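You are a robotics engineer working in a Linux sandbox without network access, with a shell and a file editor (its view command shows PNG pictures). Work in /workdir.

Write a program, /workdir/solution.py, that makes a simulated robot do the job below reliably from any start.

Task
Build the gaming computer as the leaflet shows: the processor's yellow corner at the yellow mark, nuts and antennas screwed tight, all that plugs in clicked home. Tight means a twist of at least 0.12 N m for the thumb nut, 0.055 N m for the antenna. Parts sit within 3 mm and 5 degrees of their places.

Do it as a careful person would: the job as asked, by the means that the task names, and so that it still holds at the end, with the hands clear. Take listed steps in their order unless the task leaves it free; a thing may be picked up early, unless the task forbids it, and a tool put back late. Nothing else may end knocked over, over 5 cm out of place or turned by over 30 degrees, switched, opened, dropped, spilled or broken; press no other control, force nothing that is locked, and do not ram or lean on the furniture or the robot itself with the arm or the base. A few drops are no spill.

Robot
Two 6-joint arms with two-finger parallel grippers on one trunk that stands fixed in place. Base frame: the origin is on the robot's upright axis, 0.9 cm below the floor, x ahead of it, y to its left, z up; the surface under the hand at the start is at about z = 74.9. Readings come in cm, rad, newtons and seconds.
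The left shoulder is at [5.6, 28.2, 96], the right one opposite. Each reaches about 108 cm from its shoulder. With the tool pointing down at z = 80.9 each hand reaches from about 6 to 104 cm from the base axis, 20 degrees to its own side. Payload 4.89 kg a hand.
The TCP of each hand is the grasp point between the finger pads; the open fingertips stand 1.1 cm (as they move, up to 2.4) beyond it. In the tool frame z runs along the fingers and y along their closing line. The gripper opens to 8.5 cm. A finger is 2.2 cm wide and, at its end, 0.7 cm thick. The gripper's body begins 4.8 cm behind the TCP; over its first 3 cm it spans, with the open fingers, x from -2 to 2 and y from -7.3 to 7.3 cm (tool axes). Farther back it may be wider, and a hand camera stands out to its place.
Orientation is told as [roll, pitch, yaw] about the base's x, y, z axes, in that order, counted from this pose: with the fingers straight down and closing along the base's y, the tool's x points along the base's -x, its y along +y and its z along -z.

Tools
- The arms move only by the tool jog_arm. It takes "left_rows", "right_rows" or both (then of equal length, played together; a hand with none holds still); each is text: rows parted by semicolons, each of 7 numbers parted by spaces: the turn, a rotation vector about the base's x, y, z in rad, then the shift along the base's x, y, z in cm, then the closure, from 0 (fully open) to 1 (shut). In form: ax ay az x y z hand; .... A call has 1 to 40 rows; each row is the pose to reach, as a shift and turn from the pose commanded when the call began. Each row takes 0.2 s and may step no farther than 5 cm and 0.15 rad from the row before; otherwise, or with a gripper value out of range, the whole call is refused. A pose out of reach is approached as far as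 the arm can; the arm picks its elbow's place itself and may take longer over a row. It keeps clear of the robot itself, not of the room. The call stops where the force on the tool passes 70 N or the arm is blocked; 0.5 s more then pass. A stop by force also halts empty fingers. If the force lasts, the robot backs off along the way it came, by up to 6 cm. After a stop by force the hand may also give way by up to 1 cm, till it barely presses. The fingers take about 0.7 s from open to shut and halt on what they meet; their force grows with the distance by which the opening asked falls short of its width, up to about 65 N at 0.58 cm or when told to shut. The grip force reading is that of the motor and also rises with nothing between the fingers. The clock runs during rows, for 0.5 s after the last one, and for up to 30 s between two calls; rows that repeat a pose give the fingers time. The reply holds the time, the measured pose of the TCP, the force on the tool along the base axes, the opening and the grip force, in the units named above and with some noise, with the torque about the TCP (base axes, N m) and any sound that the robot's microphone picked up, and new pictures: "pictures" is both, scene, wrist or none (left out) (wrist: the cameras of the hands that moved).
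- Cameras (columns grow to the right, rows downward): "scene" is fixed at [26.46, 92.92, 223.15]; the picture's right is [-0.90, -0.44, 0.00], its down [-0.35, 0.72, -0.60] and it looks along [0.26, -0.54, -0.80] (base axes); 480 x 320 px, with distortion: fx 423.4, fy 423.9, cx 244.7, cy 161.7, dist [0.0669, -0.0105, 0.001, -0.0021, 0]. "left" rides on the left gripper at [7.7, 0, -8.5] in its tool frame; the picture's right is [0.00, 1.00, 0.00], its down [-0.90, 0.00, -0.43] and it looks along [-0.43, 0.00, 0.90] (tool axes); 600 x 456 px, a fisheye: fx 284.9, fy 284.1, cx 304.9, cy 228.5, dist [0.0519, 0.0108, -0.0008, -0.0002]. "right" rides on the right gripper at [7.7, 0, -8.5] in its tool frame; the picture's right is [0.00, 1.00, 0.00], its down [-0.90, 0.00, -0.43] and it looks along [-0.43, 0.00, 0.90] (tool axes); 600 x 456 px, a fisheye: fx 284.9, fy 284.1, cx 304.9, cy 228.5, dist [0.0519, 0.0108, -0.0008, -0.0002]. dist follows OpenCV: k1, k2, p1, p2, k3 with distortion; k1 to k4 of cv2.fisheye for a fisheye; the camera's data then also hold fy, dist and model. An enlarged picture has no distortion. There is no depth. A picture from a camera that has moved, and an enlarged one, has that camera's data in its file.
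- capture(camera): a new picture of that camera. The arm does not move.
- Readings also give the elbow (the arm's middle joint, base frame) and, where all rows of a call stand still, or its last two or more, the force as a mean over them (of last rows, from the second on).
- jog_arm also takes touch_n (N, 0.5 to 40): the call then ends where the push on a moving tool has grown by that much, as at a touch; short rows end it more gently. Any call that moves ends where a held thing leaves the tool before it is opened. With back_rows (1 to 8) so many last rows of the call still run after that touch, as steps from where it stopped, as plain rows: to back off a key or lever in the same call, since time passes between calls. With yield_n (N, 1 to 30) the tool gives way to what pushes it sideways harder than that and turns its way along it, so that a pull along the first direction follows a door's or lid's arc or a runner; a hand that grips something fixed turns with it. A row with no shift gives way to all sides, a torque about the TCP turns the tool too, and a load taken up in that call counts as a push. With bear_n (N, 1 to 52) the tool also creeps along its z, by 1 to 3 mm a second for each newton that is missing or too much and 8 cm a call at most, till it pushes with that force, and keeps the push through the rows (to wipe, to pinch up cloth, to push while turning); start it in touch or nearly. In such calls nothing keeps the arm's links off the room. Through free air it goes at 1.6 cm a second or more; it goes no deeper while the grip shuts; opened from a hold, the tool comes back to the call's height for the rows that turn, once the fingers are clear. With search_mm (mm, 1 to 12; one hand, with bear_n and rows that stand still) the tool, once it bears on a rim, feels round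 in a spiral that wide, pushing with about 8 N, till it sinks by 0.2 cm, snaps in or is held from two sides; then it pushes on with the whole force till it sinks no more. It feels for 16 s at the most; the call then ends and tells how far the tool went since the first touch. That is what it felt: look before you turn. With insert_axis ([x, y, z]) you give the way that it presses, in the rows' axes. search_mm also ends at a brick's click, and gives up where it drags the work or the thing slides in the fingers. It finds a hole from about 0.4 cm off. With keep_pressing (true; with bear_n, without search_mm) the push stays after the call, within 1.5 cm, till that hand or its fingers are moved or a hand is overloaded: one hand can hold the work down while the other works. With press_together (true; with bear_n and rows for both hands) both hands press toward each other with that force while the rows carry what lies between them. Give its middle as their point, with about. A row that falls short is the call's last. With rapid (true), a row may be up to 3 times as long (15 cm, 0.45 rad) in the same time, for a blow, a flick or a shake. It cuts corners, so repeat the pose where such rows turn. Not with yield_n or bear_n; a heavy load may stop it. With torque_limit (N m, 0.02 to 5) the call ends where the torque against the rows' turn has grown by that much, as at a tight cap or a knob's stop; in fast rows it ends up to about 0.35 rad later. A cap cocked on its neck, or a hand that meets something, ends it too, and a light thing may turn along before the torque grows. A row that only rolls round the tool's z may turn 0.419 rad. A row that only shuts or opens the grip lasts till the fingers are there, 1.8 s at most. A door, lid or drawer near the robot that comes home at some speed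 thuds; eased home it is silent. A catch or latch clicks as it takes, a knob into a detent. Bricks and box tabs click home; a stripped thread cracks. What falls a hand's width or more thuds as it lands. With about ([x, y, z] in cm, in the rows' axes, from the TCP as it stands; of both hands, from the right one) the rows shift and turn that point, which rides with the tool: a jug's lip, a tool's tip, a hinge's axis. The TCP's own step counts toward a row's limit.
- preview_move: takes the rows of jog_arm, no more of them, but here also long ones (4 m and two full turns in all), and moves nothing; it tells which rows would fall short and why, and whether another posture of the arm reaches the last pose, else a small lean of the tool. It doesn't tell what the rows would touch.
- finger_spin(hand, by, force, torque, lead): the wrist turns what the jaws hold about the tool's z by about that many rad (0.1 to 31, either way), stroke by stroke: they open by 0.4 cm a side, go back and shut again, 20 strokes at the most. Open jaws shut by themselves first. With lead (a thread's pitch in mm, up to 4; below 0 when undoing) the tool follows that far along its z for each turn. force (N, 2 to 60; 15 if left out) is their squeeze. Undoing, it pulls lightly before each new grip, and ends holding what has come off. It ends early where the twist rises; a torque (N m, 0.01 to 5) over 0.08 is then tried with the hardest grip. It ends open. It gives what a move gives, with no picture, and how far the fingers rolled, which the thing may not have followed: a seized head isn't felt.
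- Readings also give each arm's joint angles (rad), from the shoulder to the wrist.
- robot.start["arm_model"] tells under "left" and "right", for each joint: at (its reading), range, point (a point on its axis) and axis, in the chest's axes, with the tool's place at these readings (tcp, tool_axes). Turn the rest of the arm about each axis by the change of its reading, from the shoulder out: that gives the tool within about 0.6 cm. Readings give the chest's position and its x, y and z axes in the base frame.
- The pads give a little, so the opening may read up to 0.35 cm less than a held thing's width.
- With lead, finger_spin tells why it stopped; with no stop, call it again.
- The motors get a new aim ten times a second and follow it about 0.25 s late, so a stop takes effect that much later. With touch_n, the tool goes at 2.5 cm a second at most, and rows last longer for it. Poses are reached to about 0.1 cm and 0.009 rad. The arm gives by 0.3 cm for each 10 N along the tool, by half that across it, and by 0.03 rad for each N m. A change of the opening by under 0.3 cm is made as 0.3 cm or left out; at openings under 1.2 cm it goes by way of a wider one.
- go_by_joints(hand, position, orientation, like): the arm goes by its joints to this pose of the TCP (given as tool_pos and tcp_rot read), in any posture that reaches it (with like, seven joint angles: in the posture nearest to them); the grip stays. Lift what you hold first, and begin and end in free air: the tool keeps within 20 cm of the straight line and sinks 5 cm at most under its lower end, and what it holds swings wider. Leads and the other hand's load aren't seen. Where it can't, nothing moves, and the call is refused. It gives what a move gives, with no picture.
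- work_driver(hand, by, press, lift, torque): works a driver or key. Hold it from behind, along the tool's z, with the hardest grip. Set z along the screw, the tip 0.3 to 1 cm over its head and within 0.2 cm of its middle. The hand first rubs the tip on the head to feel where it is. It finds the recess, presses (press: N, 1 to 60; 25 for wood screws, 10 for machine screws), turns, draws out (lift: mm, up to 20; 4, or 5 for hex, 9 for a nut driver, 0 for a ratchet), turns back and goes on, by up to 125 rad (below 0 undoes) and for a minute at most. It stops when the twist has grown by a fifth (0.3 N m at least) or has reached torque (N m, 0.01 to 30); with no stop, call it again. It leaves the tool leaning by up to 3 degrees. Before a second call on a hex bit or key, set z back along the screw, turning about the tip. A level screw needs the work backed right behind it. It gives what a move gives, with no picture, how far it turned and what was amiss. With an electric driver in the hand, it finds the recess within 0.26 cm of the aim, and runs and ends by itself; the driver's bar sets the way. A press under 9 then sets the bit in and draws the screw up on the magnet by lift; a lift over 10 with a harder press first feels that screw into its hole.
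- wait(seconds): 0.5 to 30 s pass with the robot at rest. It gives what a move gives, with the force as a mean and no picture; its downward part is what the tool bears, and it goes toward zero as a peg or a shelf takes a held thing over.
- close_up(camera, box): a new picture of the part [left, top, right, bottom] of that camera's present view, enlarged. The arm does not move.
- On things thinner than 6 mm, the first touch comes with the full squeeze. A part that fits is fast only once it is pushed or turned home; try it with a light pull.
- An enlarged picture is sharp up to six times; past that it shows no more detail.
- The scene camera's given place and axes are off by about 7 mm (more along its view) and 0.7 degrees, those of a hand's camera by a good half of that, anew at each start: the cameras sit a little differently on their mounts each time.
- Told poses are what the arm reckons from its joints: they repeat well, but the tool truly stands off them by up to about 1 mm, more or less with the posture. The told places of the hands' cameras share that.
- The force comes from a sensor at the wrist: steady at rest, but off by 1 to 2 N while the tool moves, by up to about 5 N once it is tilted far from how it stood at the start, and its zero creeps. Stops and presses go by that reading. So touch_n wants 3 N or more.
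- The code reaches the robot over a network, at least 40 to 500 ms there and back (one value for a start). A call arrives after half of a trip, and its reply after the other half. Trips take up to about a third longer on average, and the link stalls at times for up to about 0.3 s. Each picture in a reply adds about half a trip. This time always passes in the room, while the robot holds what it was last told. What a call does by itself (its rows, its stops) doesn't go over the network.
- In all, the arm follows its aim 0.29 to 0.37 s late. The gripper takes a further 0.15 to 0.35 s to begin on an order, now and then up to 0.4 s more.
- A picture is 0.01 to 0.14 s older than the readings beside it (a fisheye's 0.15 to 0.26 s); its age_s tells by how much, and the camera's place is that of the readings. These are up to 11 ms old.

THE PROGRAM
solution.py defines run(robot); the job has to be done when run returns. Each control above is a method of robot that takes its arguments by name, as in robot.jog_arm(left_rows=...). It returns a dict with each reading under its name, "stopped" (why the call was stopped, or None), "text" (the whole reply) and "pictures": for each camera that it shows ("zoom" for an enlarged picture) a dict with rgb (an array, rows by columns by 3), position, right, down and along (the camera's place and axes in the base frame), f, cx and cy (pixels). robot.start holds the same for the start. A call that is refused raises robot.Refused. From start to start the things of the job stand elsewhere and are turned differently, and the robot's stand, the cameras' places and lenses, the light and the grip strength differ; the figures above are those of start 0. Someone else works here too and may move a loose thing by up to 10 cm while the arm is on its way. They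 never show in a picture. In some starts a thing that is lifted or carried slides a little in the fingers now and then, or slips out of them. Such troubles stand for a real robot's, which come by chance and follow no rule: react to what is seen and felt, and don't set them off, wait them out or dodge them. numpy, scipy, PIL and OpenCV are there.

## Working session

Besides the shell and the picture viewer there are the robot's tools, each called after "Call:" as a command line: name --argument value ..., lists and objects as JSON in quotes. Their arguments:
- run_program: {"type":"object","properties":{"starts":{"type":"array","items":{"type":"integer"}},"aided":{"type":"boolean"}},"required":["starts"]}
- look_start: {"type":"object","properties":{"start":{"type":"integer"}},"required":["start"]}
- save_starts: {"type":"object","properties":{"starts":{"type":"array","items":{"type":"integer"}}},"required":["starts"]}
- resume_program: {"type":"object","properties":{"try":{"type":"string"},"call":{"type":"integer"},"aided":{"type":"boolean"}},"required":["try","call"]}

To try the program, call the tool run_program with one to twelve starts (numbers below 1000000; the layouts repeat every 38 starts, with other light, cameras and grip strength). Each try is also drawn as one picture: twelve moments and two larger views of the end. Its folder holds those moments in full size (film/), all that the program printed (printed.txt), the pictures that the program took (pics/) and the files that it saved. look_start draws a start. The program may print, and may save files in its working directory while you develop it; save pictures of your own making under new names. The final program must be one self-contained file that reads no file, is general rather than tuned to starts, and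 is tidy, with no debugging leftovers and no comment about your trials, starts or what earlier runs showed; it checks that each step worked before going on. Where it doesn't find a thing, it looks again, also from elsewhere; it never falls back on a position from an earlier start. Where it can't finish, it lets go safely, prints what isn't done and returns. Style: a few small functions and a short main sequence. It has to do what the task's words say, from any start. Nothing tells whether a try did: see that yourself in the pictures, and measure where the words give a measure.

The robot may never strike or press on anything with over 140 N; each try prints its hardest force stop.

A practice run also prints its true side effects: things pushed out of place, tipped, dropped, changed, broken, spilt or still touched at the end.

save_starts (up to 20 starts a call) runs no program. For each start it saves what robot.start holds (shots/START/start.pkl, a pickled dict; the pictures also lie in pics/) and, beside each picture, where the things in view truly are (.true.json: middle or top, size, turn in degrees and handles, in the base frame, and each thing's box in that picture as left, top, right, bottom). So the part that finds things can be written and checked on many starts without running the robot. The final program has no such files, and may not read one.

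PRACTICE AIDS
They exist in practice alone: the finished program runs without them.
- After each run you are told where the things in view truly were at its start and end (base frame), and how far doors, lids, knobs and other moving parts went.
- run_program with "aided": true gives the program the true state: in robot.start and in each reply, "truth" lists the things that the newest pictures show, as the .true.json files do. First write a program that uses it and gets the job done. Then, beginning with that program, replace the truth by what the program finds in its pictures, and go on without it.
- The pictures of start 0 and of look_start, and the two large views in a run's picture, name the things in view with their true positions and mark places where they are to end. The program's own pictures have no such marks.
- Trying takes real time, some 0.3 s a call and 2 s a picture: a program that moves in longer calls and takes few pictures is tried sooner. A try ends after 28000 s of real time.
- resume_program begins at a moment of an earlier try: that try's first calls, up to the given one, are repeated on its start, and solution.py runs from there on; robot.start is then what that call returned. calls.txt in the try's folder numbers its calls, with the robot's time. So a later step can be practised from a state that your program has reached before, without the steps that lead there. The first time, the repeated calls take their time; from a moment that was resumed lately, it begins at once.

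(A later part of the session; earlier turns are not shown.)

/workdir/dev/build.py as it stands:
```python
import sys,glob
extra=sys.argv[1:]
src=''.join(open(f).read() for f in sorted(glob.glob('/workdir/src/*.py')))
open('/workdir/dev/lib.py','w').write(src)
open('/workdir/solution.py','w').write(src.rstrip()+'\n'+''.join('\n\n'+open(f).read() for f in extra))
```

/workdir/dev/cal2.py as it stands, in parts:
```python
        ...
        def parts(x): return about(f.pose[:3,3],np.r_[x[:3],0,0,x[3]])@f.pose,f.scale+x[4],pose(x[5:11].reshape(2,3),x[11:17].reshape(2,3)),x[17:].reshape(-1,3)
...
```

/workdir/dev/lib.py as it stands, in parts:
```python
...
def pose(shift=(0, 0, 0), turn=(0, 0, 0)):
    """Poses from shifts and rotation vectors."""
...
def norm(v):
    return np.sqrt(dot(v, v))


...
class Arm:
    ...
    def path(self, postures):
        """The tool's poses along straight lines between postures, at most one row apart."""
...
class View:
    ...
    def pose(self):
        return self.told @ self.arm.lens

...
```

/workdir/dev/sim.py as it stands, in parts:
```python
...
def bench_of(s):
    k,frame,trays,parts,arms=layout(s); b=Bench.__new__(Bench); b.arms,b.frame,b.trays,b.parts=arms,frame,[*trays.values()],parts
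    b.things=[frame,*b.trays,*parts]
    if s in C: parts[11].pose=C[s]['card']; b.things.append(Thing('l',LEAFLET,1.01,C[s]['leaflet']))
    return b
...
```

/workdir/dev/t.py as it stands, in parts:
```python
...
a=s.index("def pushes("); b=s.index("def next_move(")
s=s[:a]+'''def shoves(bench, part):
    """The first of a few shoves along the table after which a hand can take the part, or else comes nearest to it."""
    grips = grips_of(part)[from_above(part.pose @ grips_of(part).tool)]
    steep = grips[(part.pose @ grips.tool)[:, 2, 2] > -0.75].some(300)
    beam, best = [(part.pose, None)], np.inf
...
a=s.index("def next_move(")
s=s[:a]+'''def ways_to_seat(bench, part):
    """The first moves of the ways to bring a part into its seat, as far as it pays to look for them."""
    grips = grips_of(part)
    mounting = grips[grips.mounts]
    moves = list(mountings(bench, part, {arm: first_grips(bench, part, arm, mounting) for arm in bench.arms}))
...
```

```bash
cd /workdir && cat src/g_bench.py src/h_track.py; cat dev/x_cfg.py dev/x_sub.py dev/sim.py
```

```text
# ------------------------------------------------------------------------------------------------------- bench

class Bench:
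    """The robot, and what it knows of the things on the table."""

    def __init__(self, robot):
        self.robot, self.arms = robot, [Arm(robot, "left"), Arm(robot, "right")]
        self.frame, self.trays, self.parts, self.things = None, [], [], []

    def other(self, arm):
        return self.arms[arm is self.arms[0]]

    def displaced(self):
        """A tray that has yet to be put back, if any."""
        return next((tray for tray in self.trays if norm(tray.aside) > 2.5), None)

    def obstacles(self, *but):
        table = box(30, 250, -150, 150, 0, self.frame.pose[2, 3] if self.frame else 0)[None]
        return np.concatenate([table] + [thing.solids for thing in self.things if thing not in but])

    def ground(self, points, *but):
        """The height of the highest known surface at each of these points."""
        solids = self.obstacles(*but)
        offsets = (points[:, None] - solids[:, 0]) * [1, 1, 0]
        under = (abs(dot(offsets[:, :, None], solids[:, 1:])) <= dot(solids[:, 1:], solids[:, 1:])).all(2)
        return (under * (solids[:, 0, 2] + abs(solids[:, 1:, 2]).sum(1))).max(1)

    def inland(self, points, beyond=0):
        """How far points lie within the stretch of table that the frame and the trays, and so much behind, take up."""
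        outline = np.vstack([corners(self.frame.solids)] + [corners(tray.solids) + depth * tray.pose[:3, 1]
                                                            for tray in self.trays for depth in (0, beyond)])
        sides = ConvexHull(outline[:, :2]).equations
        return -(points[..., :2] @ sides[:, :2].T + sides[:, 2]).max(-1)

    def scattered(self, margin):
        """Points all over that stretch of table, so far within it."""
        points = self.frame.pose[:3, 3] + RANDOM.uniform(-1, 1, (1500, 3)) * [25, 45, 0]
        return points[self.inland(points) > margin]

    def move(self, thing, place):
        """Notes a thing's new pose; what sits in it goes along."""
        for part in self.parts:
            if part.holder is thing:
                part.pose = place @ inv(thing.pose) @ part.pose
        thing.pose = place
        for arm in self.arms:
            if arm.load is thing:
                arm.hold = inv(arm.tool) @ place

    def look(self, arm, points, margin=1.0):
        """An enlarged picture of some points and of so many cm around them."""
        lens = self.robot.start["pictures"][arm.side]
        local = apply(inv(arm.tool @ arm.mount @ arm.lens), points)
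        angle = np.arctan2(norm(local[:, :2]), local[:, 2])[:, None]
        pixels = [lens["cx"], lens["cy"]] + lens["f"] * unit(local[:, :2]) * (angle + lens["dist"][0] * angle ** 3)
        border = margin * lens["f"] / norm(local)[:, None]
        size = np.array(lens["rgb"].shape[1::-1])
        low, high = np.clip([(pixels - border).min(0), (pixels + border).max(0)], 0, size)
        half = np.clip((high - low) / 2, max(50, 0.3 * max(high - low)), 220)
        middle = np.clip((low + high) / 2, half, size - half)
        reply = self.robot.close_up(camera=arm.side, box=[int(side) for side in (*middle - half, *middle + half)])
        return View(reply["pictures"]["zoom"], arm, np.concatenate([each.body for each in self.arms]))

    def room(self, arm, tools, enough):
        """How far the arm and its load stay from everything else at each of these poses."""
        solids = arm.solids(tools)
        if arm.load:
            solids = np.concatenate([solids, carry(tools @ arm.hold, arm.load.shape.solids)], 1)
        return np.minimum(clearance(solids, self.obstacles(arm.load), enough),
                          clearance(solids, self.other(arm).body, 2 * enough) / 2)

    def route(self, arm, goal):
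        """A free way to a pose, as straight as can be; None if there is none."""
        ends = arm.posture(np.array([arm.aim, goal]))
        margins = self.room(arm, np.array([arm.aim, goal]), 2.5) - 0.15
        lifts = [(0, 0), (3, 3), (6, 6), (10, 10), (15, 15), (22, 22), *RANDOM.uniform(0, 28, (80, 2))]
        for attempt, lift in enumerate(lifts):
            vias = ends.copy()
            vias[:, 2] += lift
            if attempt > 5:
                vias += RANDOM.normal(size=(2, 6)) * [0.1, 8, 0, 0.2, 0.2, 0.3] * RANDOM.uniform(0, 1.3, (2, 1))
                vias = np.array([vias[0], vias.mean(0) + RANDOM.uniform(0, 1, 6) * [0, -25, 12, 0, 0, 0], vias[1]])
            tools = arm.path([ends[0], *in_reach(vias)[:3 * attempt], ends[1]])
            needed = np.minimum(*(margin + 0.3 * norm((tools - end)[:, :2, 3]) + 3 * gap(tools, end)[1]
                                  for margin, end in zip(margins, (arm.aim, goal))))
            reachable = arm.spare(tools).min() > min(arm.spare(arm.aim), 0) - 1
            if reachable and (self.room(arm, tools, 2.5) >= np.minimum(needed, 2.4)).all():
                return tools
        return None

    def travel(self, arm, goal):
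        tools = self.route(arm, goal)
        if tools is None:
            raise Trouble(f"the {arm.side} arm has no free way")
        stopped = arm.jog([*tools, goal])
        if stopped:
            reached = np.dot((1, 20), gap(tools, arm.tool)).argmin()
            arm.line(tools[max(reached - 3, 0)])
            raise Trouble(f"the {arm.side} arm was stopped on its way: {stopped}", cost=12)
        if np.any(np.greater(gap(arm.tool, goal), (0.15, 0.02))):
            arm.aim = arm.tool

    def park(self, arm):
        aside = pose([42, 52 * arm.sign, 112]) @ DOWN
        if gap(arm.aim, aside)[0] > 1:
            self.travel(arm, aside)

    def viewpoints(self, arm, target, distance, slant):
        """Free poses of the tool from which its camera sees a point from above, past the fingers."""
        count = 500
        lean = unit(RANDOM.normal(size=(count, 3)) * [1, 1, 0]) * slant * RANDOM.random((count, 1)) ** 0.5
        eye = arm.mount[:3, 3] + distance * unit(Z - 0.2 * X)
        tools = pose(target, lean) @ yawed(RANDOM.uniform(-np.pi, np.pi, count)) @ DOWN @ pose(-eye)
        tools = tools[arm.spare(tools) > 1]
        return tools[self.room(arm, tools, 3) >= 3] if len(tools) else tools


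# ------------------------------------------------------------------------------------------------ keeping track

def judged(bench, views, thing, guess, sigma, axes=None):
    """A score for how well the pictures show a thing near a guess, and its pose there."""
    place, share = placed(views, thing.shape, guess, sigma, bench.obstacles(thing)[1:], axes)
    return share + likeness(views, thing.shape, place[None], 0.05, 900)[0] / 4, place


def watch(bench, views, thing, sigma, least=0.55):
    """Moves a thing's model onto its pictures, if they show it near where it was."""
    score, place = judged(bench, views, thing, thing.pose, sigma)
    if score < (0.55 if thing is bench.frame else 1.2):
        wide = judged(bench, views, thing, thing.pose, np.multiply(sigma, 4))
        score, place = wide if wide[0] > score + 0.12 else (score, place)
    thing.lost = score < least
    if thing.lost:
        raise Trouble(f"the {thing.name} is not where it was")
    bench.move(thing, place)


def watch_frame(bench, arm, doubt, *close):
    """Sees where the frame is now, in a picture of all of it and in any closer ones."""
    views = [*close, bench.look(arm, corners(bench.frame.solids))]
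    watch(bench, views, bench.frame, [doubt, doubt, 0.02, 0, 0, doubt / 15], least=0.15 if close else 0.33)


def mottle(bench, view, part, place):
    """How much the colour varies along a telltale of a part at this pose; NaN if the picture shows none."""
    blockers = np.concatenate([view.blockers, bench.obstacles(part), carry(place, part.shape.cores)])
    for points in (apply(place, telltale * part.scale) for telltale in part.kind.telltales):
        pixels = view.pixels(apply(inv(view.pose), points))
        if view.shows(pixels).all() and not hidden(points, view.pose[:3, 3], blockers).any():
            columns, rows = np.rint(pixels).astype(int).T
            return norm(view.image[rows, columns].std(0))
    return np.nan


def right_way(bench, views, part, place):
    """This pose of a part, or the one half a turn from it if its telltale is seen there."""
    seen = np.array([[mottle(bench, view, part, T) for T in (place, place @ part.flip)] for view in views])
    here, there = seen[np.isfinite(seen).all(1)].sum(0)
    return place @ part.flip if there > 3 * here + 0.4 else place


def check_way(bench, views, part):
    place = right_way(bench, views, part, part.pose)
    if place is not part.pose and (part.strayed or part.tries or part.kind is PROCESSOR):
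        part.pose = place
        raise Trouble("it lies the other way round")


def in_grip(bench, arm, view, guess, doubt):
    """The score and pose of the held part near a guess; it can shift and turn along the pads."""
    return judged(bench, [view], arm.load, guess, doubt * np.array([1, 0.1, 1, 0.05, 0.25, 0.05]), arm.pads)


def side_view(bench, arm):
    """A picture of the held part from the other hand, as squarely on the pads as can be; else from its own."""
    part, other, radius = arm.load, bench.other(arm), 0.55 * norm(arm.load.size) + 2
    tools = np.concatenate([bench.viewpoints(other, part.centre, distance, 1.3) for distance in (26, 36, 52)])
    points, body = apply(part.pose, part.shape.skin[::3, 0]), arm.body
    merits = [abs(unit(eye - part.centre) @ arm.tool[:3, 1]) - hidden(points, eye, body).mean()
              - norm(eye - part.centre) / 100 for eye in (tools @ other.mount)[:, :3, 3]]
    other.opening = WIDEST
    for tool in tools[np.argsort(merits)[::-1][:4]]:
        try:
            bench.travel(other, tool)
            return bench.look(other, [part.centre], radius)
        except Trouble:
            continue
        finally:
            bench.park(other)
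    return bench.look(arm, [part.centre], radius)


def seen_from_aside(bench, arm):
    """The pose of the held part as a side view shows it."""
    part, view, sigma = arm.load, side_view(bench, arm), [0.12, 0.03, 0.12, 0.005, 0.02, 0.005]
    slid = RANDOM.uniform(-1, 1, (20000, 6)) * [4, 0, 3, 0, 1.6, 0] * RANDOM.uniform(0.2, 1, (20000, 1))
    guesses = arm.pads @ about(0 * X, slid) @ inv(arm.pads) @ part.pose
    guess = search([view], part.shape, guesses, [0.4, 0.05, 0.4, 0, 0.08, 0, 0], axes=arm.pads)[0][0]
    here, there = (judged(bench, [view], part, T, sigma, arm.pads) for T in (part.pose, guess))
    score, place = there if there[0] > here[0] + 0.1 else here
    if score < 0.45:
        raise Trouble("it is not to be made out in the fingers")
    place = pose(arm.tool[:3, 1] * (arm.tool[:3, 1] @ (part.centre - apply(place, part.middle)))) @ place
    moved = np.any(np.greater(gap(place, part.pose), (0.25, 0.015)))
    return right_way(bench, [view], part, place if moved else part.pose)


def watch_load(bench, arm):
    """Sees how the part lies between the pads; returns how well the hand's own camera shows it."""
    part = arm.load
    view = bench.look(arm, corners(part.solids), 2.5)
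    score, place = in_grip(bench, arm, view, part.pose, 0.1)
    end_on = part.size[2] > 4 and abs(unit(part.centre - view.pose[:3, 3]) @ part.pose[:3, 2]) > 0.985
    if score < 0.75 or end_on or part.tries:
        guess = seen_from_aside(bench, arm)
        score, place = in_grip(bench, arm, view, guess, 0.05)
        place = place if score > 0.4 and np.all(np.less(gap(place, guess), (0.3, 0.03))) else guess
    bench.move(part, place)
    if np.any(np.greater(gap(arm.grip.tool, inv(arm.hold)), (0.4, 0.1))):
        arm.grip = replace(arm.grip, tool=inv(arm.hold))
        raise Trouble("it has slid in the fingers", cost=2)
    return score


def views_of(bench, point, radius, distances):
    """Pictures of all within a radius of a point, from these distances and from different sides."""
    arm, views = min(bench.arms, key=lambda each: norm(each.base - point)), []
    bench.park(bench.other(arm))
    for tool in spread_out(bench, arm, point, distances):
        bench.travel(arm, tool)
        if not arm.load and arm.opening < WIDEST:
            arm.jaws(WIDEST)
        views.append(bench.look(arm, [point], radius))
    return views


def refind(bench, holder):
    """Finds the frame or a tray anew, with all that is in it."""
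    views, span, foot = views_of(bench, holder.centre, 24, (42,)), np.arange(-12, 13, 2), holder.pose[:3, 3]
    shape = joined(holder.shape, *(part.shape.moved(inv(holder.pose) @ part.pose) for part in bench.parts
                                   if part.holder is holder and not part.lost))
    guesses = pose(foot) @ upright(span, span, 0, np.arange(-5, 6) * 0.15) @ pose(-foot) @ holder.pose
    places, scores = search(views, shape, guesses, [1, 1, 0, 0, 0, 0.06, 0])
    if scores[0] < 0.9:
        raise Trouble(f"the {holder.name} is not to be seen")
    bench.move(holder, placed(views, shape, places[0], [0.2, 0.2, 0, 0, 0, 0.01])[0])
    holder.lost = False


def resting(part):
    """The part on each of the sides that it can rest on, with its middle over the origin."""
    turns = pose(turn=np.pi / 2 * np.array([0 * X, X, 2 * X, -X, Y, -Y])) @ pose(-part.middle)
    heights = abs(turns[:, 2, :3]) @ part.size
    steady = (heights < 2.4 * heights.min()) & (np.arange(6) < (3 if part.kind.torque else 6)) | (np.arange(6) == 0)
    return (pose(np.outer(heights / 2, Z)) @ turns)[steady]


def dropped(bench, part, places):
    """These poses of a part, each let down onto the known surfaces and leaned till it lies low."""
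    low, cell, span = places[:, :3, 3].mean(0) - 25, 0.25, np.arange(200)
    relief = np.array([bench.ground(low + cell * (column * X + np.outer(span, Y)), part) for column in span])
    points = part.shape.edges[np.linspace(0, len(part.shape.edges) - 1, 50).astype(int), 0] - part.middle
    middles, turns = places[:, :3] @ np.r_[part.middle, 1], places @ pose(part.middle)
    turns[:, :3, 3], middles[:, 2] = 0, np.inf
    for lean in (0, 0.3, 0.3, 0.3, 0.2, 0.2, 0.2, 0.1, 0.1, 0.1):
        leaned = pose(turn=lean * RANDOM.normal(size=middles.shape) * [1, 1, 0]) @ turns
        x, y, z = np.tensordot(leaned[:, :3, :3], points, (2, 1)).swapaxes(0, 1)
        columns, rows = ((middles[:, :2] - low[:2]).T[..., None] + [x, y]) / cell + 0.5
        heights = (relief[columns.astype(int), rows.astype(int)] - z).max(1)
        lower = heights < middles[:, 2]
        turns[lower], middles[lower, 2] = leaned[lower], heights[lower]
    return pose(middles) @ turns @ pose(-part.middle)


def credible(bench, views, part, guess):
    """The score and pose of a loose part near a guess; the score is less where other things would hide it."""
    score, place = judged(bench, views, part, guess, [0.3, 0.3, 0.3, 0.05, 0.05, 0.05], guess @ pose(part.middle))
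    points, normals = carry(place, part.shape.skin).swapaxes(0, 1)
    shown = [np.average(~hidden(points, eye, bench.obstacles(part)), weights=np.maximum(dot(eye - points, normals), 0))
             for eye in (view.pose[:3, 3] for view in views)]
    return score * min(0.2 + 1.2 * np.mean(shown), 1), place


def spot(bench, views, part, middle, radius):
    """The likeliest pose of a part that rests somewhere near a point, out of the best on each patch of ground."""
    step = np.clip(np.sort(part.size)[1] / 3, 0.9, 1.8)
    span, jitter = np.arange(-radius, radius + step, step), [step / 2, step / 2, 0.3, 0.15, 0.15, 0.12, 0]
    guesses = upright(middle[0] + span, middle[1] + span, 0, np.arange(24) * np.pi / 12)
    guesses = guesses[norm(guesses[:, :2, 3] - middle[:2]) < radius, None] @ resting(part)
    guesses = dropped(bench, part, guesses.reshape(-1, 4, 4))
    points = guesses[:, :3] @ np.r_[part.middle, 1]
    on_frame = (abs(apply(inv(bench.frame.pose), points)) < bench.frame.size / 2)[:, :2].all(1)
    patches = np.rint((points - middle) / radius * 1.5) @ [2, 6, 0] + on_frame
    finds = [credible(bench, views, part, search(views, part.shape, guesses[patches == patch], jitter)[0][0])
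             for patch in set(patches)]
    return max(finds, key=lambda find: find[0])[1]


def sharpen(bench, views, part, guess):
    """The score and pose of the best fit near a rough guess, or near a turn of it that takes up the same room."""
    turns = Rotation.create_group("O").as_rotvec()
    turns = about(part.middle, np.c_[0 * turns, turns][np.argsort(norm(turns))])
    alike = (abs(np.log(abs(turns[:, :3, :3]) @ part.size / part.size)) < 0.05).all(1)
    steady, finds = ((guess @ turns)[:, 2, :3] @ resting(part)[:, 2, :3].T).max(1), []
    for turn in turns[alike & (steady > steady[0] - 0.1)]:
        rough = search(views, part.shape, (guess @ turn)[None], [0.4, 0.4, 0.3, 0.07, 0.07, 0.05, 0], 600)[0][0]
        finds += [credible(bench, views, part, T) for T in (rough, guess @ turn)]
    scores, places = map(np.array, zip(*finds))
    return finds[(scores + likeness(views, part.shape, places, 0.05, 900) / 2).argmax()]


def views_for(bench, part, point, radius, distance):
    """Two pictures in which to look for a part, with the others of its kind left out."""
    views = views_of(bench, point, radius + norm(part.size) / 2, (distance, distance))
    twins = [other.solids for other in bench.parts if other.kind is part.kind and other is not part]
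    for view in views:
        view.blockers = np.concatenate([view.blockers, *twins])
    return views


def stayed(part, place):
    return norm(apply(place, part.middle) - part.centre) < 0.5 and place[:3, 2] @ part.pose[:3, 2] > 0.998


def best_find(bench, part, middle):
    """The score and pose of what looks most like a part around a point."""
    views = views_for(bench, part, middle, 11, 36)
    score, place = credible(bench, views, part, part.pose)
    if score < 1:
        elsewhere = sharpen(bench, views, part, spot(bench, views, part, middle, 13))
        score, place = elsewhere if elsewhere[0] > score + 0.12 else (score, place)
    if score > 0.4:
        views += views_for(bench, part, apply(place, part.middle), 1.5, 21)
        score, place = sharpen(bench, views[2:], part, place)
    place = max(place, place @ part.flip, key=lambda T: 2 * T[2, 2] + T[:3, 1] @ part.pose[:3, 1])
    place = right_way(bench, views, part, place)
    return score + 0.35 * (score > 0.55 and stayed(part, place)), place


def locate(bench, part):
    """Finds a part: first where it was, then ever farther off."""
    if part.holder:
        refind(bench, part.holder)
    table = bench.frame.pose[2, 3]
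    last = np.r_[part.centre[:2], table + 2]
    others = upright(np.arange(66, 112, 15), np.arange(-64, 65, 16), table + 2, 0)[:, :3, 3]
    others = sorted(others[bench.inland(others, 20) > -4], key=lambda point: norm(point - last))
    finds = []
    for middle in [last, last, *others]:
        finds.append(best_find(bench, part, middle))
        score, place = max(finds, key=lambda find: find[0])
        if score > max(0.9 - 0.06 * len(finds), part.kind.sure):
            break
    if score < 0.56:
        raise Trouble("it is nowhere to be seen", cost=20)
    settle_on(bench, part, place)


def settle_on(bench, part, place):
    """Notes where a part was found, and in what."""
    if stayed(part, place) and part.holder in bench.trays and part.kind is not GRAPHICS_CARD:
        alike = place @ yawed(np.arange(4) * np.pi / 2)
        part.pose = alike[gap(alike, part.pose)[1].argmin()]
    else:
        part.pose, part.strayed = place, True
        part.holder = bench.frame if part.seated else None
    part.lost = False


ALWAYS=['graphics card']
DROPS=[['processor'],['first fan','heat sink','first thumb nut'],['second memory stick','first memory stick','power module','sound card'],['purple drive','orange drive','teal drive','first antenna']]
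CAP=3400
DR=np.random.default_rng(0); DROP=set(); SUB=set()
@wrap
def _look_around(old,b):
    global DR
    DR=np.random.default_rng(int(abs(sum(b.robot.start['left_tool_pos']))*100)); old(b)
    SUB.update(ALWAYS); 
    for group in DROPS: DROP.add(str(DR.choice(group)))
    SUB.update(DROP)
    if any('nut' in n or 'fan' in n for n in SUB): SUB.update(['cooler'])
    if 'cooler' in SUB: SUB.add('processor')
@wrap
def _install(old,b,p):
    if p.name not in SUB: return
    FINDS[0]=0
    try: old(b,p)
    except Trouble as e: log('TROUBLE',N[0],'GAVE UP'); clear_hands(b)
FINDS=[0]
@wrap
def _best_find(old,*a):
    FINDS[0]+=1
    if FINDS[0]>(9 if a[1].name!='graphics card' else 22): raise Trouble('too many looks',cost=100)
    return old(*a)
_travel=Bench.travel
def travel(b,arm,goal):
    if arm.load and arm.load.name in DROP:
        DROP.remove(arm.load.name); tools=b.route(arm,goal); i=DR.integers(min(len(tools),12)); log('DROP at',i,len(tools))
        arm.jog(tools[:i+1]); arm.opening=arm.width+1; arm.jog([tools[i]]+[[*tools,goal][i+1]]*3)
    _travel(b,arm,goal)
Bench.travel=travel
# planner dry run on true layouts
from layout import *
import time
C=pickle.load(open('dev/cards.pk','rb'))
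def bench_of(s):
    k,frame,trays,parts,arms=layout(s); b=Bench.__new__(Bench); b.arms,b.frame,b.trays,b.parts=arms,frame,[*trays.values()],parts
    b.things=[frame,*b.trays,*parts]
    if s in C: parts[11].pose=C[s]['card']; b.things.append(Thing('l',LEAFLET,1.01,C[s]['leaflet']))
    return b
def dry(b,p):
    out=''
    for _ in range(12):
        m=min(ways_to_seat(b,p),key=lambda m:m.cost,default=None)
        if m is None: return out+'**FAIL'
        if m.skill is drag: t=m.goal[0]; p.holder=t if p.centre[2]-t.pose[2,3]>1.5 else None; t.aside=t.aside+(m.goal[3]-t.pose)[:3,3]; b.move(t,m.goal[3]); out+='T%s'%t.aside[:2]; p.holder=None
        a=m.arm; out+=a.side[0].upper()
        for x in b.arms: x.grip=None
        if m.skill is mount: return out+'%d%s'%(round(np.degrees(np.arccos(min(1,-m.grip.tool[2,2])))),'r'*bool(not p.kind.torque and m.goal[0][0,0]<.9))
        if m.skill is set_down: p.pose,p.holder=m.goal[0],None; out+='d%.0f'%m.cost
        if m.skill is shove: out+='(%.0f)'%m.cost+'%s%.0f/%.0f'%('ps'[int(m.goal[0]>0)],np.degrees(rotvec(m.goal[2]@inv(p.pose))[2]),norm(m.goal[1][-1,:3,3]-m.goal[1][1,:3,3])); p.pose,p.holder=pose((p.pose-m.goal[2])[2,3]*Z)@m.goal[2],None
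        if m.skill is hand_over: p.holder=b.other(a); p.holder.grip,p.pose=m.goal; out+='h%.0f'%m.cost
    return out+'**LOOP'
if __name__=='__main__':
  only=os.environ.get('ONLY')
  for s in map(int,sys.argv[1:]):
    b=bench_of(s); out=[]
    for i,p in enumerate(b.parts):
        if not only or i==int(only):
            t0=time.time(); o=dry(b,p); p.pose=p.home
            if p.kind.torque:
                try: a,g,sw=widest_sweep(b,p); o+='/%s%d:%d'%(a.side[0],round(np.degrees(np.arccos(min(1,-g.tool[2,2])))),round(np.degrees(sw)))
                except Trouble: o+='**NOTURN'
            if time.time()-t0>8: o+='(%.0fs)'%(time.time()-t0)
            out.append(p.name.split()[-1][:2]+':'+o)
        p.pose,p.holder=p.home,b.frame
    print(s,*out,flush=True)
```

```bash
cd /workdir && python dev/build.py dev/x_dbg.py && cat > /tmp/c.py <<'E'
import sys; sys.path.insert(0,'dev')
from sim import *
np.set_printoptions(precision=1,suppress=True)
for s in sorted(C):
    b=bench_of(s); p=b.parts[11]; a=b.arms[1]
    rad=p.centre-a.base
    print(s,p.centre,'r',round(norm(rad[:2]),1),'az',round(np.degrees(np.arctan2(rad[1],rad[0]))),'x',p.pose[:3,0],'y',p.pose[:3,1],'z',p.pose[:3,2],p.size)
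E
python /tmp/c.py; grep -n "GRAPHICS_CARD" -A12 src/b_shapes.py | head -60; ls runs 2>/dev/null | tail -3; ls
```

```text
0 [ 95.2 -20.1  78.4] r 91.9 az 14 x [-0.2 -1.   0. ] y [ 1.  -0.2 -0.1] z [0.1 0.  1. ] [14.9  2.3  6.8]
1 [101.8 -25.6  76.8] r 97.2 az 10 x [ 0.1 -1.  -0. ] y [0.1 0.  1. ] z [-1.  -0.1  0.1] [14.7  2.3  6.7]
4 [107.8 -30.7  74.6] r 102.4 az 6 x [ 0.2  1.  -0. ] y [0. 0. 1.] z [ 1.  -0.2 -0. ] [14.3  2.2  6.5]
6 [106.8  -7.7  75.4] r 106.5 az 19 x [ 0.2 -1.   0. ] y [0.2 0.1 1. ] z [-0.9 -0.2  0.2] [14.1  2.2  6.4]
7 [101.6 -12.   74.4] r 100.2 az 17 x [ 0.1 -1.   0. ] y [0. 0. 1.] z [-1.  -0.1  0. ] [15.   2.3  6.8]
10 [105.8 -23.2  76.2] r 101.6 az 11 x [-0.1  1.   0. ] y [ 0. -0.  1.] z [ 1.   0.1 -0. ] [15.4  2.4  7. ]
12 [106.5 -19.9  76.6] r 102.9 az 12 x [ 1.   0.3 -0.1] y [0.1 0.  1. ] z [ 0.3 -1.  -0. ] [15.7  2.4  7.1]
13 [100.4 -45.3  75.7] r 94.5 az -2 x [-0.1 -1.   0. ] y [ 0. -0.  1.] z [-1.   0.1  0. ] [14.9  2.3  6.8]
14 [101.5  -0.4  74.5] r 104.2 az 24 x [-0.3  1.   0. ] y [ 0. -0.  1.] z [ 1.   0.3 -0. ] [13.9  2.2  6.3]
17 [108.5 -28.   74.4] r 103.4 az 8 x [ 0.1  1.  -0. ] y [-0.  0.  1.] z [ 1.  -0.1  0. ] [14.1  2.2  6.4]
19 [104.7 -20.   75.4] r 101.1 az 13 x [ 0.1  1.  -0. ] y [-0.  0.  1.] z [ 1.  -0.1  0. ] [14.   2.2  6.3]
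22 [104.7 -11.7  76. ] r 103.3 az 17 x [ 0.7 -0.8  0. ] y [-0. -0.  1.] z [-0.8 -0.7 -0. ] [14.4  2.2  6.5]
23 [103.2 -18.1  75.9] r 100.1 az 14 x [-0.4  0.9 -0. ] y [-0.  0.  1.] z [0.9 0.4 0. ] [14.5  2.2  6.6]
24 [ 88.4 -49.4  75. ] r 82.8 az -5 x [-0.2 -1.   0. ] y [ 0.3 -0.   1. ] z [-0.9  0.2  0.3] [15.1  2.3  6.9]
180:GRAPHICS_CARD = Kind(
181-    joined(hull(-7.5, 7.5, -1.9, 0.42, 0.85, 6.8), hull(-4.2, 4.2, -1.9, 0.42, 0, 6.8),
182-           block(0, 0, 15, 0.17, 0.85, 6.8, "board"), block(0, -0.99, 14.5, 1.82, 0.9, 6.55, "black", 0.18),
183-           block(0, 0.25, 14.5, 0.34, 0.9, 6.56, "white"), block(0, -1.02, 10, 1.2, 6.55, 6.69),
184-           block(-3.69, 0, 1.02, 0.16, 0, 0.85, "yellow"), block(0.66, 0, 7.08, 0.16, 0, 0.85, "yellow"),
185-           *(rod(x, 3.78, size, 1.9, 1.9, colour).moved(STANDING)
186-             for x in (-3.6, 3.6) for size, colour in ((5.04, "grey"), (1.63, "orange")))),
187-    ((0, 1, 2.4, 0),), 0.79, 0.5)
188-FLASH_KEY = Kind(
189-    joined(block(0, 0, 1.8, 0.87, 1.12, 5.1, "green", 0.25), block(0, 0, 1.2, 0.45, 0, 1.12, "yellow")),
190-    ((0, 0, 2.2, 0), (0, 1, 2.2, 0.5)), 0.87, 0.53, turns=2)
191-ANTENNA = Kind(
192-    joined(rod(0, 0, 1.27, 1.13, 8.25, "black"), rod(0, 0, 1.3, 0, 1.13, "gold"), hull(-0.3, 0.3, -0.3, 0.3, 8, 8.7)),
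--
214:    ("graphics card", GRAPHICS_CARD, "right", (-2, 10.4, 0.45), (-8.3, -8.2, 2)),
215-    ("purple drive", drive("purple"), "right", (6, -2.2, 0.4), (11.6, -1.4, 1.8)),
216-    ("orange drive", drive("orange"), "right", (6, 1.4, 0.4), (11.6, -8.2, 1.8)),
217-    ("teal drive", drive("teal"), "right", (6, 5, 0.4), (11.6, -4.8, 1.8)),
218-    ("flash key", FLASH_KEY, "right", (-0.5, -9, 0.45), (9.8, 6.2, 3.6)),
219-    ("first antenna", ANTENNA, "left", (-4.5, 10, 0.4), (-15, 8.5, 3.6)),
220-    ("second antenna", ANTENNA, "left", (-9, 10, 0.4), (-15, -2, 3.6)))
221-
222-
223-def fingertip(opening):
224-    """How far the fingertips stand beyond the TCP."""
225-    return np.sqrt(5.7 ** 2 - (opening / 2 - 0.6) ** 2) - 3.27
226-
024_start6
024_start60
024_start62
dev
pics
runs
shots
solution.py
src
start0
```

```bash
cd /workdir && cat dev/x_dbg.py dev/brief.py dev/seg.py dev/plan.py dev/ed.py dev/mont.py
```

```text
import pickle,re,time,types,traceback
np.set_printoptions(precision=2,suppress=True,linewidth=220)
CAP=3200; N=[0]; TRUTH=[]; CASES=[]
def log(*a):
    s=re.sub(r'\s+',' ',' '.join(map(str,a))).replace('[ ','[').replace(' ]',']')
    with open('log.txt','a') as f: print(re.sub(r'(?<![\d.])0\.(?=\d)','.',s),file=f)
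def true_off(thing,place):
    c=apply(place,thing.middle); L=[t for t in TRUTH if thing.name.split()[-1] in t['name'] and 'centre' in t]
    if not L: return ''
    t=min(L,key=lambda t:norm(c-t['centre'])); return 'TRUE %s tilt %s'%((t['centre']-c).round(2),t.get('tilt'))
def overlay(bench,views,thing,place,tag):
  for i,v in enumerate(views):
    im=np.ascontiguousarray(v.rgb[...,::-1]); P=inv(v.pose)@place; blockers=np.concatenate([o.solids for o in bench.things if o is not thing])
    try:
        px,tn,*_=edge_rows(v,thing.shape,np.concatenate([blockers,v.blockers]),P,[P])
        for p,t in zip(px,tn): cv2.line(im,tuple(np.rint((p-2*t)*16).astype(int).tolist()),tuple(np.rint((p+2*t)*16).astype(int).tolist()),(255,0,255),1,8,4)
    except Exception as e: pass
    cv2.imwrite('%s%04d%s_%s.jpg'%(tag,N[0],'abc'[i]*(len(views)>1),thing.name.split()[-1]),im)
def wrap(f):
    old=globals()[f.__name__[1:]]; globals()[f.__name__[1:]]=functools.wraps(old)(lambda *a,**k:f(old,*a,**k))
SC=[]
@wrap
def _placed(old,*a,**k):
    r=old(*a,**k); SC.append('%.2f'%r[1]); return r
@wrap
def _judged(old,*a,**k):
    r=old(*a,**k); SC[-1]+='/%.2f'%r[0]; return r
def record(bench,views,thing,sigma,axes,**k):
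    with open('cases.pkl','ab') as f: pickle.dump(dict(n=N[0],views=[(v.n,v.pose,v.focal,v.middle,v.blockers.astype('f4')) for v in views],name=thing.name,poses=[t.pose for t in bench.things],k=bench.frame.scale,sigma=sigma,axes=axes,truth=[t for t in TRUTH if thing.name.split()[-1] in t['name']],**k),f)
def moved(thing,A,B): return apply(B,thing.middle)-apply(A,thing.middle),np.degrees(rotvec(B@inv(A))).round(1),true_off(thing,B)
@wrap
def _watch(old,bench,views,thing,sigma,*a,**k):
    T=thing.pose; SC.clear(); record(bench,views,thing,sigma,None,kind='watch')
    try: old(bench,views,thing,sigma,*a,**k)
    finally:
        log('watch',thing.name,*SC,*moved(thing,T,thing.pose))
        if thing.lost or thing is not bench.frame: overlay(bench,views[-1:],thing,thing.pose,'w')
@wrap
def _in_grip(old,bench,arm,view,guess,doubt):
    SC.clear(); record(bench,[view],arm.load,doubt*np.array([1,.1,1,.05,.25,.05]),arm.pads,kind='grip',guess=guess); r=old(bench,arm,view,guess,doubt)
    log('in_grip',*SC,*moved(arm.load,guess,r[1])); overlay(bench,[view],arm.load,r[1],'w'); return r
SV=[]
@wrap
def _side_view(old,bench,arm):
    SV[:]=[old(bench,arm)]; record(bench,SV,arm.load,None,arm.pads,kind='side'); return SV[0]
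@wrap
def _seen_from_aside(old,bench,arm):
    SC.clear(); SV.clear(); p=arm.load; P=p.pose
    try: P=old(bench,arm); return P
    finally: log('aside',*SC,*moved(p,p.pose,P)); overlay(bench,SV,p,P,'a')
@wrap
def _spot(old,bench,views,part,middle,radius):
    record(bench,views,part,None,None,kind='spot',middle=middle); return old(bench,views,part,middle,radius)
@wrap
def _sharpen(old,bench,views,part,guess):
    SC.clear(); record(bench,views,part,None,None,kind='sharpen',guess=guess); r=old(bench,views,part,guess); log('sharpen',*SC,apply(r[1],part.middle),'up',r[1][2,:3],true_off(part,r[1])); overlay(bench,views,part,r[1],'s'); return r
@wrap
def _adjust(old,b,*a):
    SC.clear(); old(b,*a); log('adjust',*SC,'k %.4f'%b.frame.scale,true_off(b.frame,b.frame.pose))
@wrap
def _perform(old,b,p,M):
    M=list(M)
    if M: m=min(M,key=lambda m:m.cost); log('plan',m.arm.side,m.skill.__name__,'%.1f'%m.cost,'' if m.grip is None else 'z %s w %.2f'%(m.grip.tool[:3,2],m.grip.width))
    old(b,p,M)
@wrap
def _stroke(old,arm,part,grip,tools,squeeze):
    r=old(arm,part,grip,tools,squeeze); log('stroke %.3f'%r,'sq %.2f'%squeeze,len(tools)); return r
_seated=Part.seated.fget
def seated(p): log('offset',np.array(p.offset),p.fast); return _seated(p)
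Part.seated=property(seated)
_jog=Arm.jog
def jog(a,tools,**k):
    r=_jog(a,tools,**k); e=(a.tool-tools[-1])[:3,3]
    with open('miss.txt','a') as f: print(N[0],a.side,int(bool(k)),int(bool(r)),*e.round(3),*rotvec(a.tool@inv(tools[-1])).round(4),file=f)
    if norm(e)>.13 and not r and 'bear_n' not in k: log('miss',e)
    return r
Arm.jog=jog
@wrap
def _advance(old,b,p):
    if not any(a.load for a in b.arms): snap(b)
    try: old(b,p)
    except (Trouble,b.robot.Refused) as e: log('TROUBLE',N[0],p.name,e); raise
@wrap
def _install(old,b,p):
    if not p.fast: log('=====',p.name,N[0]); old(b,p)
_look=Bench.look
def look(b,*a,**k):
    v=_look(b,*a,**k); v.n=N[0]; return v
Bench.look=look
_press=Arm.press
def press(a,*x,**k):
    _press(a,*x,**k)
    if a.load: log('height',np.array(a.load.offset))
Arm.press=press
class Spy:
    def __init__(s,r): s.r=r; s.start=r.start; s.Refused=r.Refused
    def __getattr__(s,n):
        def f(**k):
            r=getattr(s.r,n)(**k); N[0]+=1
            if r.get('clock',0)>CAP: raise RuntimeError('clock cap')
            if 'truth' in r: TRUTH[:]=r['truth'] if isinstance(r['truth'],list) else r['truth']['things']
            if n not in('close_up','preview_move'):
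                sd=k.get('hand') or ('left' if 'left_rows' in k else 'right')
                ex={a[-11:]:b for a,b in r.items() if not re.match('left|right|chest|clock|text|pictures|truth|stopped',a)}
                st=(r['stopped'] or '').replace('the force on the tool changed by as much as was asked','touch').split('; the commanded')[0].replace('stopped in ','')
                log(N[0],'%.0fs'%r['clock'],sd[0],k.get(sd+'_rows','').count(';')+1,*['%s=%s'%x for x in k.items() if 'rows' not in x[0] and x[0] not in('hand','insert_axis')],np.array(r[sd+'_tool_pos']),'F',np.array(r[sd+'_force']),'Mz',r[sd+'_wrist_torque'][2],'w',r[sd+'_gripper_width'],r[sd+'_finger_force'],st[:250],ex or '',*[l for l in r['text'].split('\n') if not re.match('left|right|chest|clock|stopped|heard|the (left|right) tool went',l)])
            return r
        return f
def snap(b):
    sp=b.robot; st=dict(start={k:v for k,v in sp.start.items() if k not in('truth','text','arm_model')},n=N[0],k=b.frame.scale,lens=[a.lens for a in b.arms],op=[a.opening for a in b.arms],aim=[a.aim for a in b.arms],poses=[t.pose for t in b.things],lk=b.things[1].scale,
       parts=[(p.fast,p.lost,p.strayed,b.things.index(p.holder) if p.holder in b.things else None) for p in b.parts])
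    st['start']['pictures']={k:{a:(c.shape if a=='rgb' else c) for a,c in v.items()} for k,v in st['start']['pictures'].items()}
    with open('snaps.pkl','ab') as f: pickle.dump(st,f)
    log('snap',N[0])
B=[]
@wrap
def _look_around(old,b):
    B.append(b)
    if 'STATE' not in globals(): return old(b)
    st=STATE; k=st['k']; P=st['poses']
    b.things=[Thing('frame',FRAME,k,P[0]),Thing('leaflet',LEAFLET,st['lk'],P[1]),Thing('left tray',LEFT_TRAY,k,P[2]),Thing('right tray',RIGHT_TRAY,k,P[3])]; b.frame=b.things[0]; b.trays=b.things[2:]
    b.parts=parts_in(dict(left=b.things[2],right=b.things[3]),b.frame); b.things+=b.parts
    for p,T,(d,l,sy,h) in zip(b.parts,P[4:],st['parts']): p.pose,p.fast,p.lost,p.strayed,p.holder=T,d,l,sy,None if h is None else b.things[h]
    for a,l,o,m in zip(b.arms,st['lens'],st['op'],st['aim']): a.lens,a.opening,a.aim,a.tool,a.width=l,o,m,m,o
@wrap
def _run(old,robot):
    sp=Spy(robot)
    if 'BLOB' in globals():
        import base64; st=globals()['STATE']=pickle.loads(base64.b64decode(BLOB)); sp.start=st['start']; N[0]=st['n']
        for v in sp.start['pictures'].values(): v['rgb']=np.zeros(v['rgb'],np.uint8)
    try: old(sp)
    except Exception: log('CRASH',traceback.format_exc()); print(traceback.format_exc()[-700:])
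import sys,re,os,itertools
# one line per part: plans, presses, offsets, troubles
V=os.environ.get('V')
for run in sys.argv[1:]:
    print('##',run); out=[]; t=''
    def flush():
        s=' '.join(out)
        for _ in range(2): s=re.sub(r'( .{4,60}?)\1{1,}',r'\1…',s)
        if s: print(s)
    for l in open(run+'/log.txt'):
        l=l.strip()
        if l.startswith('====='): flush(); w=l.split(); out=[w[-2][:5]+' '+w[-1]+':']
        elif l.startswith('plan'): w=l.split(); z=re.search(r'z \[(.*?)\]',l); out.append('%s-%s'%(w[1][0].upper(),w[2][:5])+(z.group(1).split()[2] if z and V else ''))
        elif l.startswith('aside') and V: w=l.split(); out.append('A('+w[1].split('/')[-1]+' '+w[2].split('/')[-1]+')')
        elif l.startswith('sharpen'): out.append('S%d'%(100*max(float(x) for x in re.findall(r'/(-?[\d.]+)',l))) if V else 'S')
        elif l.startswith('height') and V: out.append('h'+l.split()[2])
        elif l.startswith('offset') and V: out.append('o'+l[7:l.index(']')+1])
        elif l.startswith('stroke') and V: out.append('%d'%(100*float(l.split()[1])))
        elif re.match('TROUBLE|CRASH',l): out.append('**'+(l.split()[1] if V else '')+' '.join(l.split()[-3:])+';')
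        elif re.match(r'\d+ \d+s',l):
            t=l.split()[1]; m=re.search(r'bear_n=(\d+)',l)
            if m and V: out.append('p'+m.group(1))
            m=re.search(r"heard': '(\w+)",l)
            if m: out.append(m.group(1).upper())
            if 'leant' in l: out.append('LEANT')
    out.append(t); flush()
import sys,re
run,a,b=sys.argv[1],int(sys.argv[2]),int(sys.argv[3]); n=0
for l in open('runs/'+run+'/log.txt'):
    m=re.match(r'(\d+) \d+s',l)
    if m: n=int(m.group(1))
    if a<=n<=b: print(re.sub(r' Mz \S+| tilt 0| \d+s(?= [lr] )','',l.rstrip())[:230])
from cases import *
import time
for arg in sys.argv[1:]:
    run,n,i=arg.split(':'); b=snap_bench('runs/'+run,int(n)); p=b.parts[int(i)]; t0=time.time()
    M=sorted(ways_to_seat(b,p),key=lambda m:m.cost)
    print(arg,p.name,p.centre,p.pose[2,:3],['%s %s %.1f'%(m.arm.side,m.skill.__name__,m.cost) for m in M[:3]],'%.0fs'%(time.time()-t0))
def sub(f,a,b):
    s=open(f).read(); assert a in s,(f,a); open(f,'w').write(s.replace(a,b))
import sys,pickle,glob,cv2,numpy as np
def mont(fs,n,s,out='/workdir/dev/m.png'):
    ims=[]
    for f in fs:
        i=pickle.load(open(f,'rb'))['rgb'] if f.endswith('pkl') else cv2.imread(f)[...,::-1]
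        k=s/max(i.shape[:2]); i=cv2.resize(i,None,fx=k,fy=k,interpolation=3); i=np.pad(i,((0,max(0,s-i.shape[0])),(0,max(0,s-i.shape[1])),(0,0)))[:s,:s].copy()
        cv2.putText(i,f.split('/')[-1][:-4],(3,14),0,.5,(255,255,0),1); ims.append(i)
    while len(ims)%n: ims.append(ims[0]*0)
    cv2.imwrite(out,np.vstack([np.hstack(ims[i:i+n]) for i in range(0,len(ims),n)])[...,::-1])
if __name__=='__main__': mont(sys.argv[3:],int(sys.argv[1]),int(sys.argv[2]))
```

```bash
cd /workdir && ls runs/024_start17 | head -30; ls runs/024_start17/film | head -3; python dev/mont.py 4 420 $(for s in 42 6 10 17; do ls runs/024_start$s/s*card.jpg | head -1; done) $(for s in 42 6 10 17; do ls runs/024_start$s/film/* | head -1; done)
```

```text
calls.txt
cases.pkl
film
film.png
log.txt
miss.txt
pics
printed.txt
s0039a_processor.jpg
s0039b_processor.jpg
s0043a_processor.jpg
s0043b_processor.jpg
s0096a_sink.jpg
s0096b_sink.jpg
s0100a_sink.jpg
s0100b_sink.jpg
s0138a_stick.jpg
s0138b_stick.jpg
s0142a_stick.jpg
s0142b_stick.jpg
s0147a_stick.jpg
s0147b_stick.jpg
s0151a_stick.jpg
s0151b_stick.jpg
s0155a_stick.jpg
s0155b_stick.jpg
s0159a_stick.jpg
s0159b_stick.jpg
s0163a_stick.jpg
s0163b_stick.jpg
00_0s.png
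01_41s.png
02_132s.png
```

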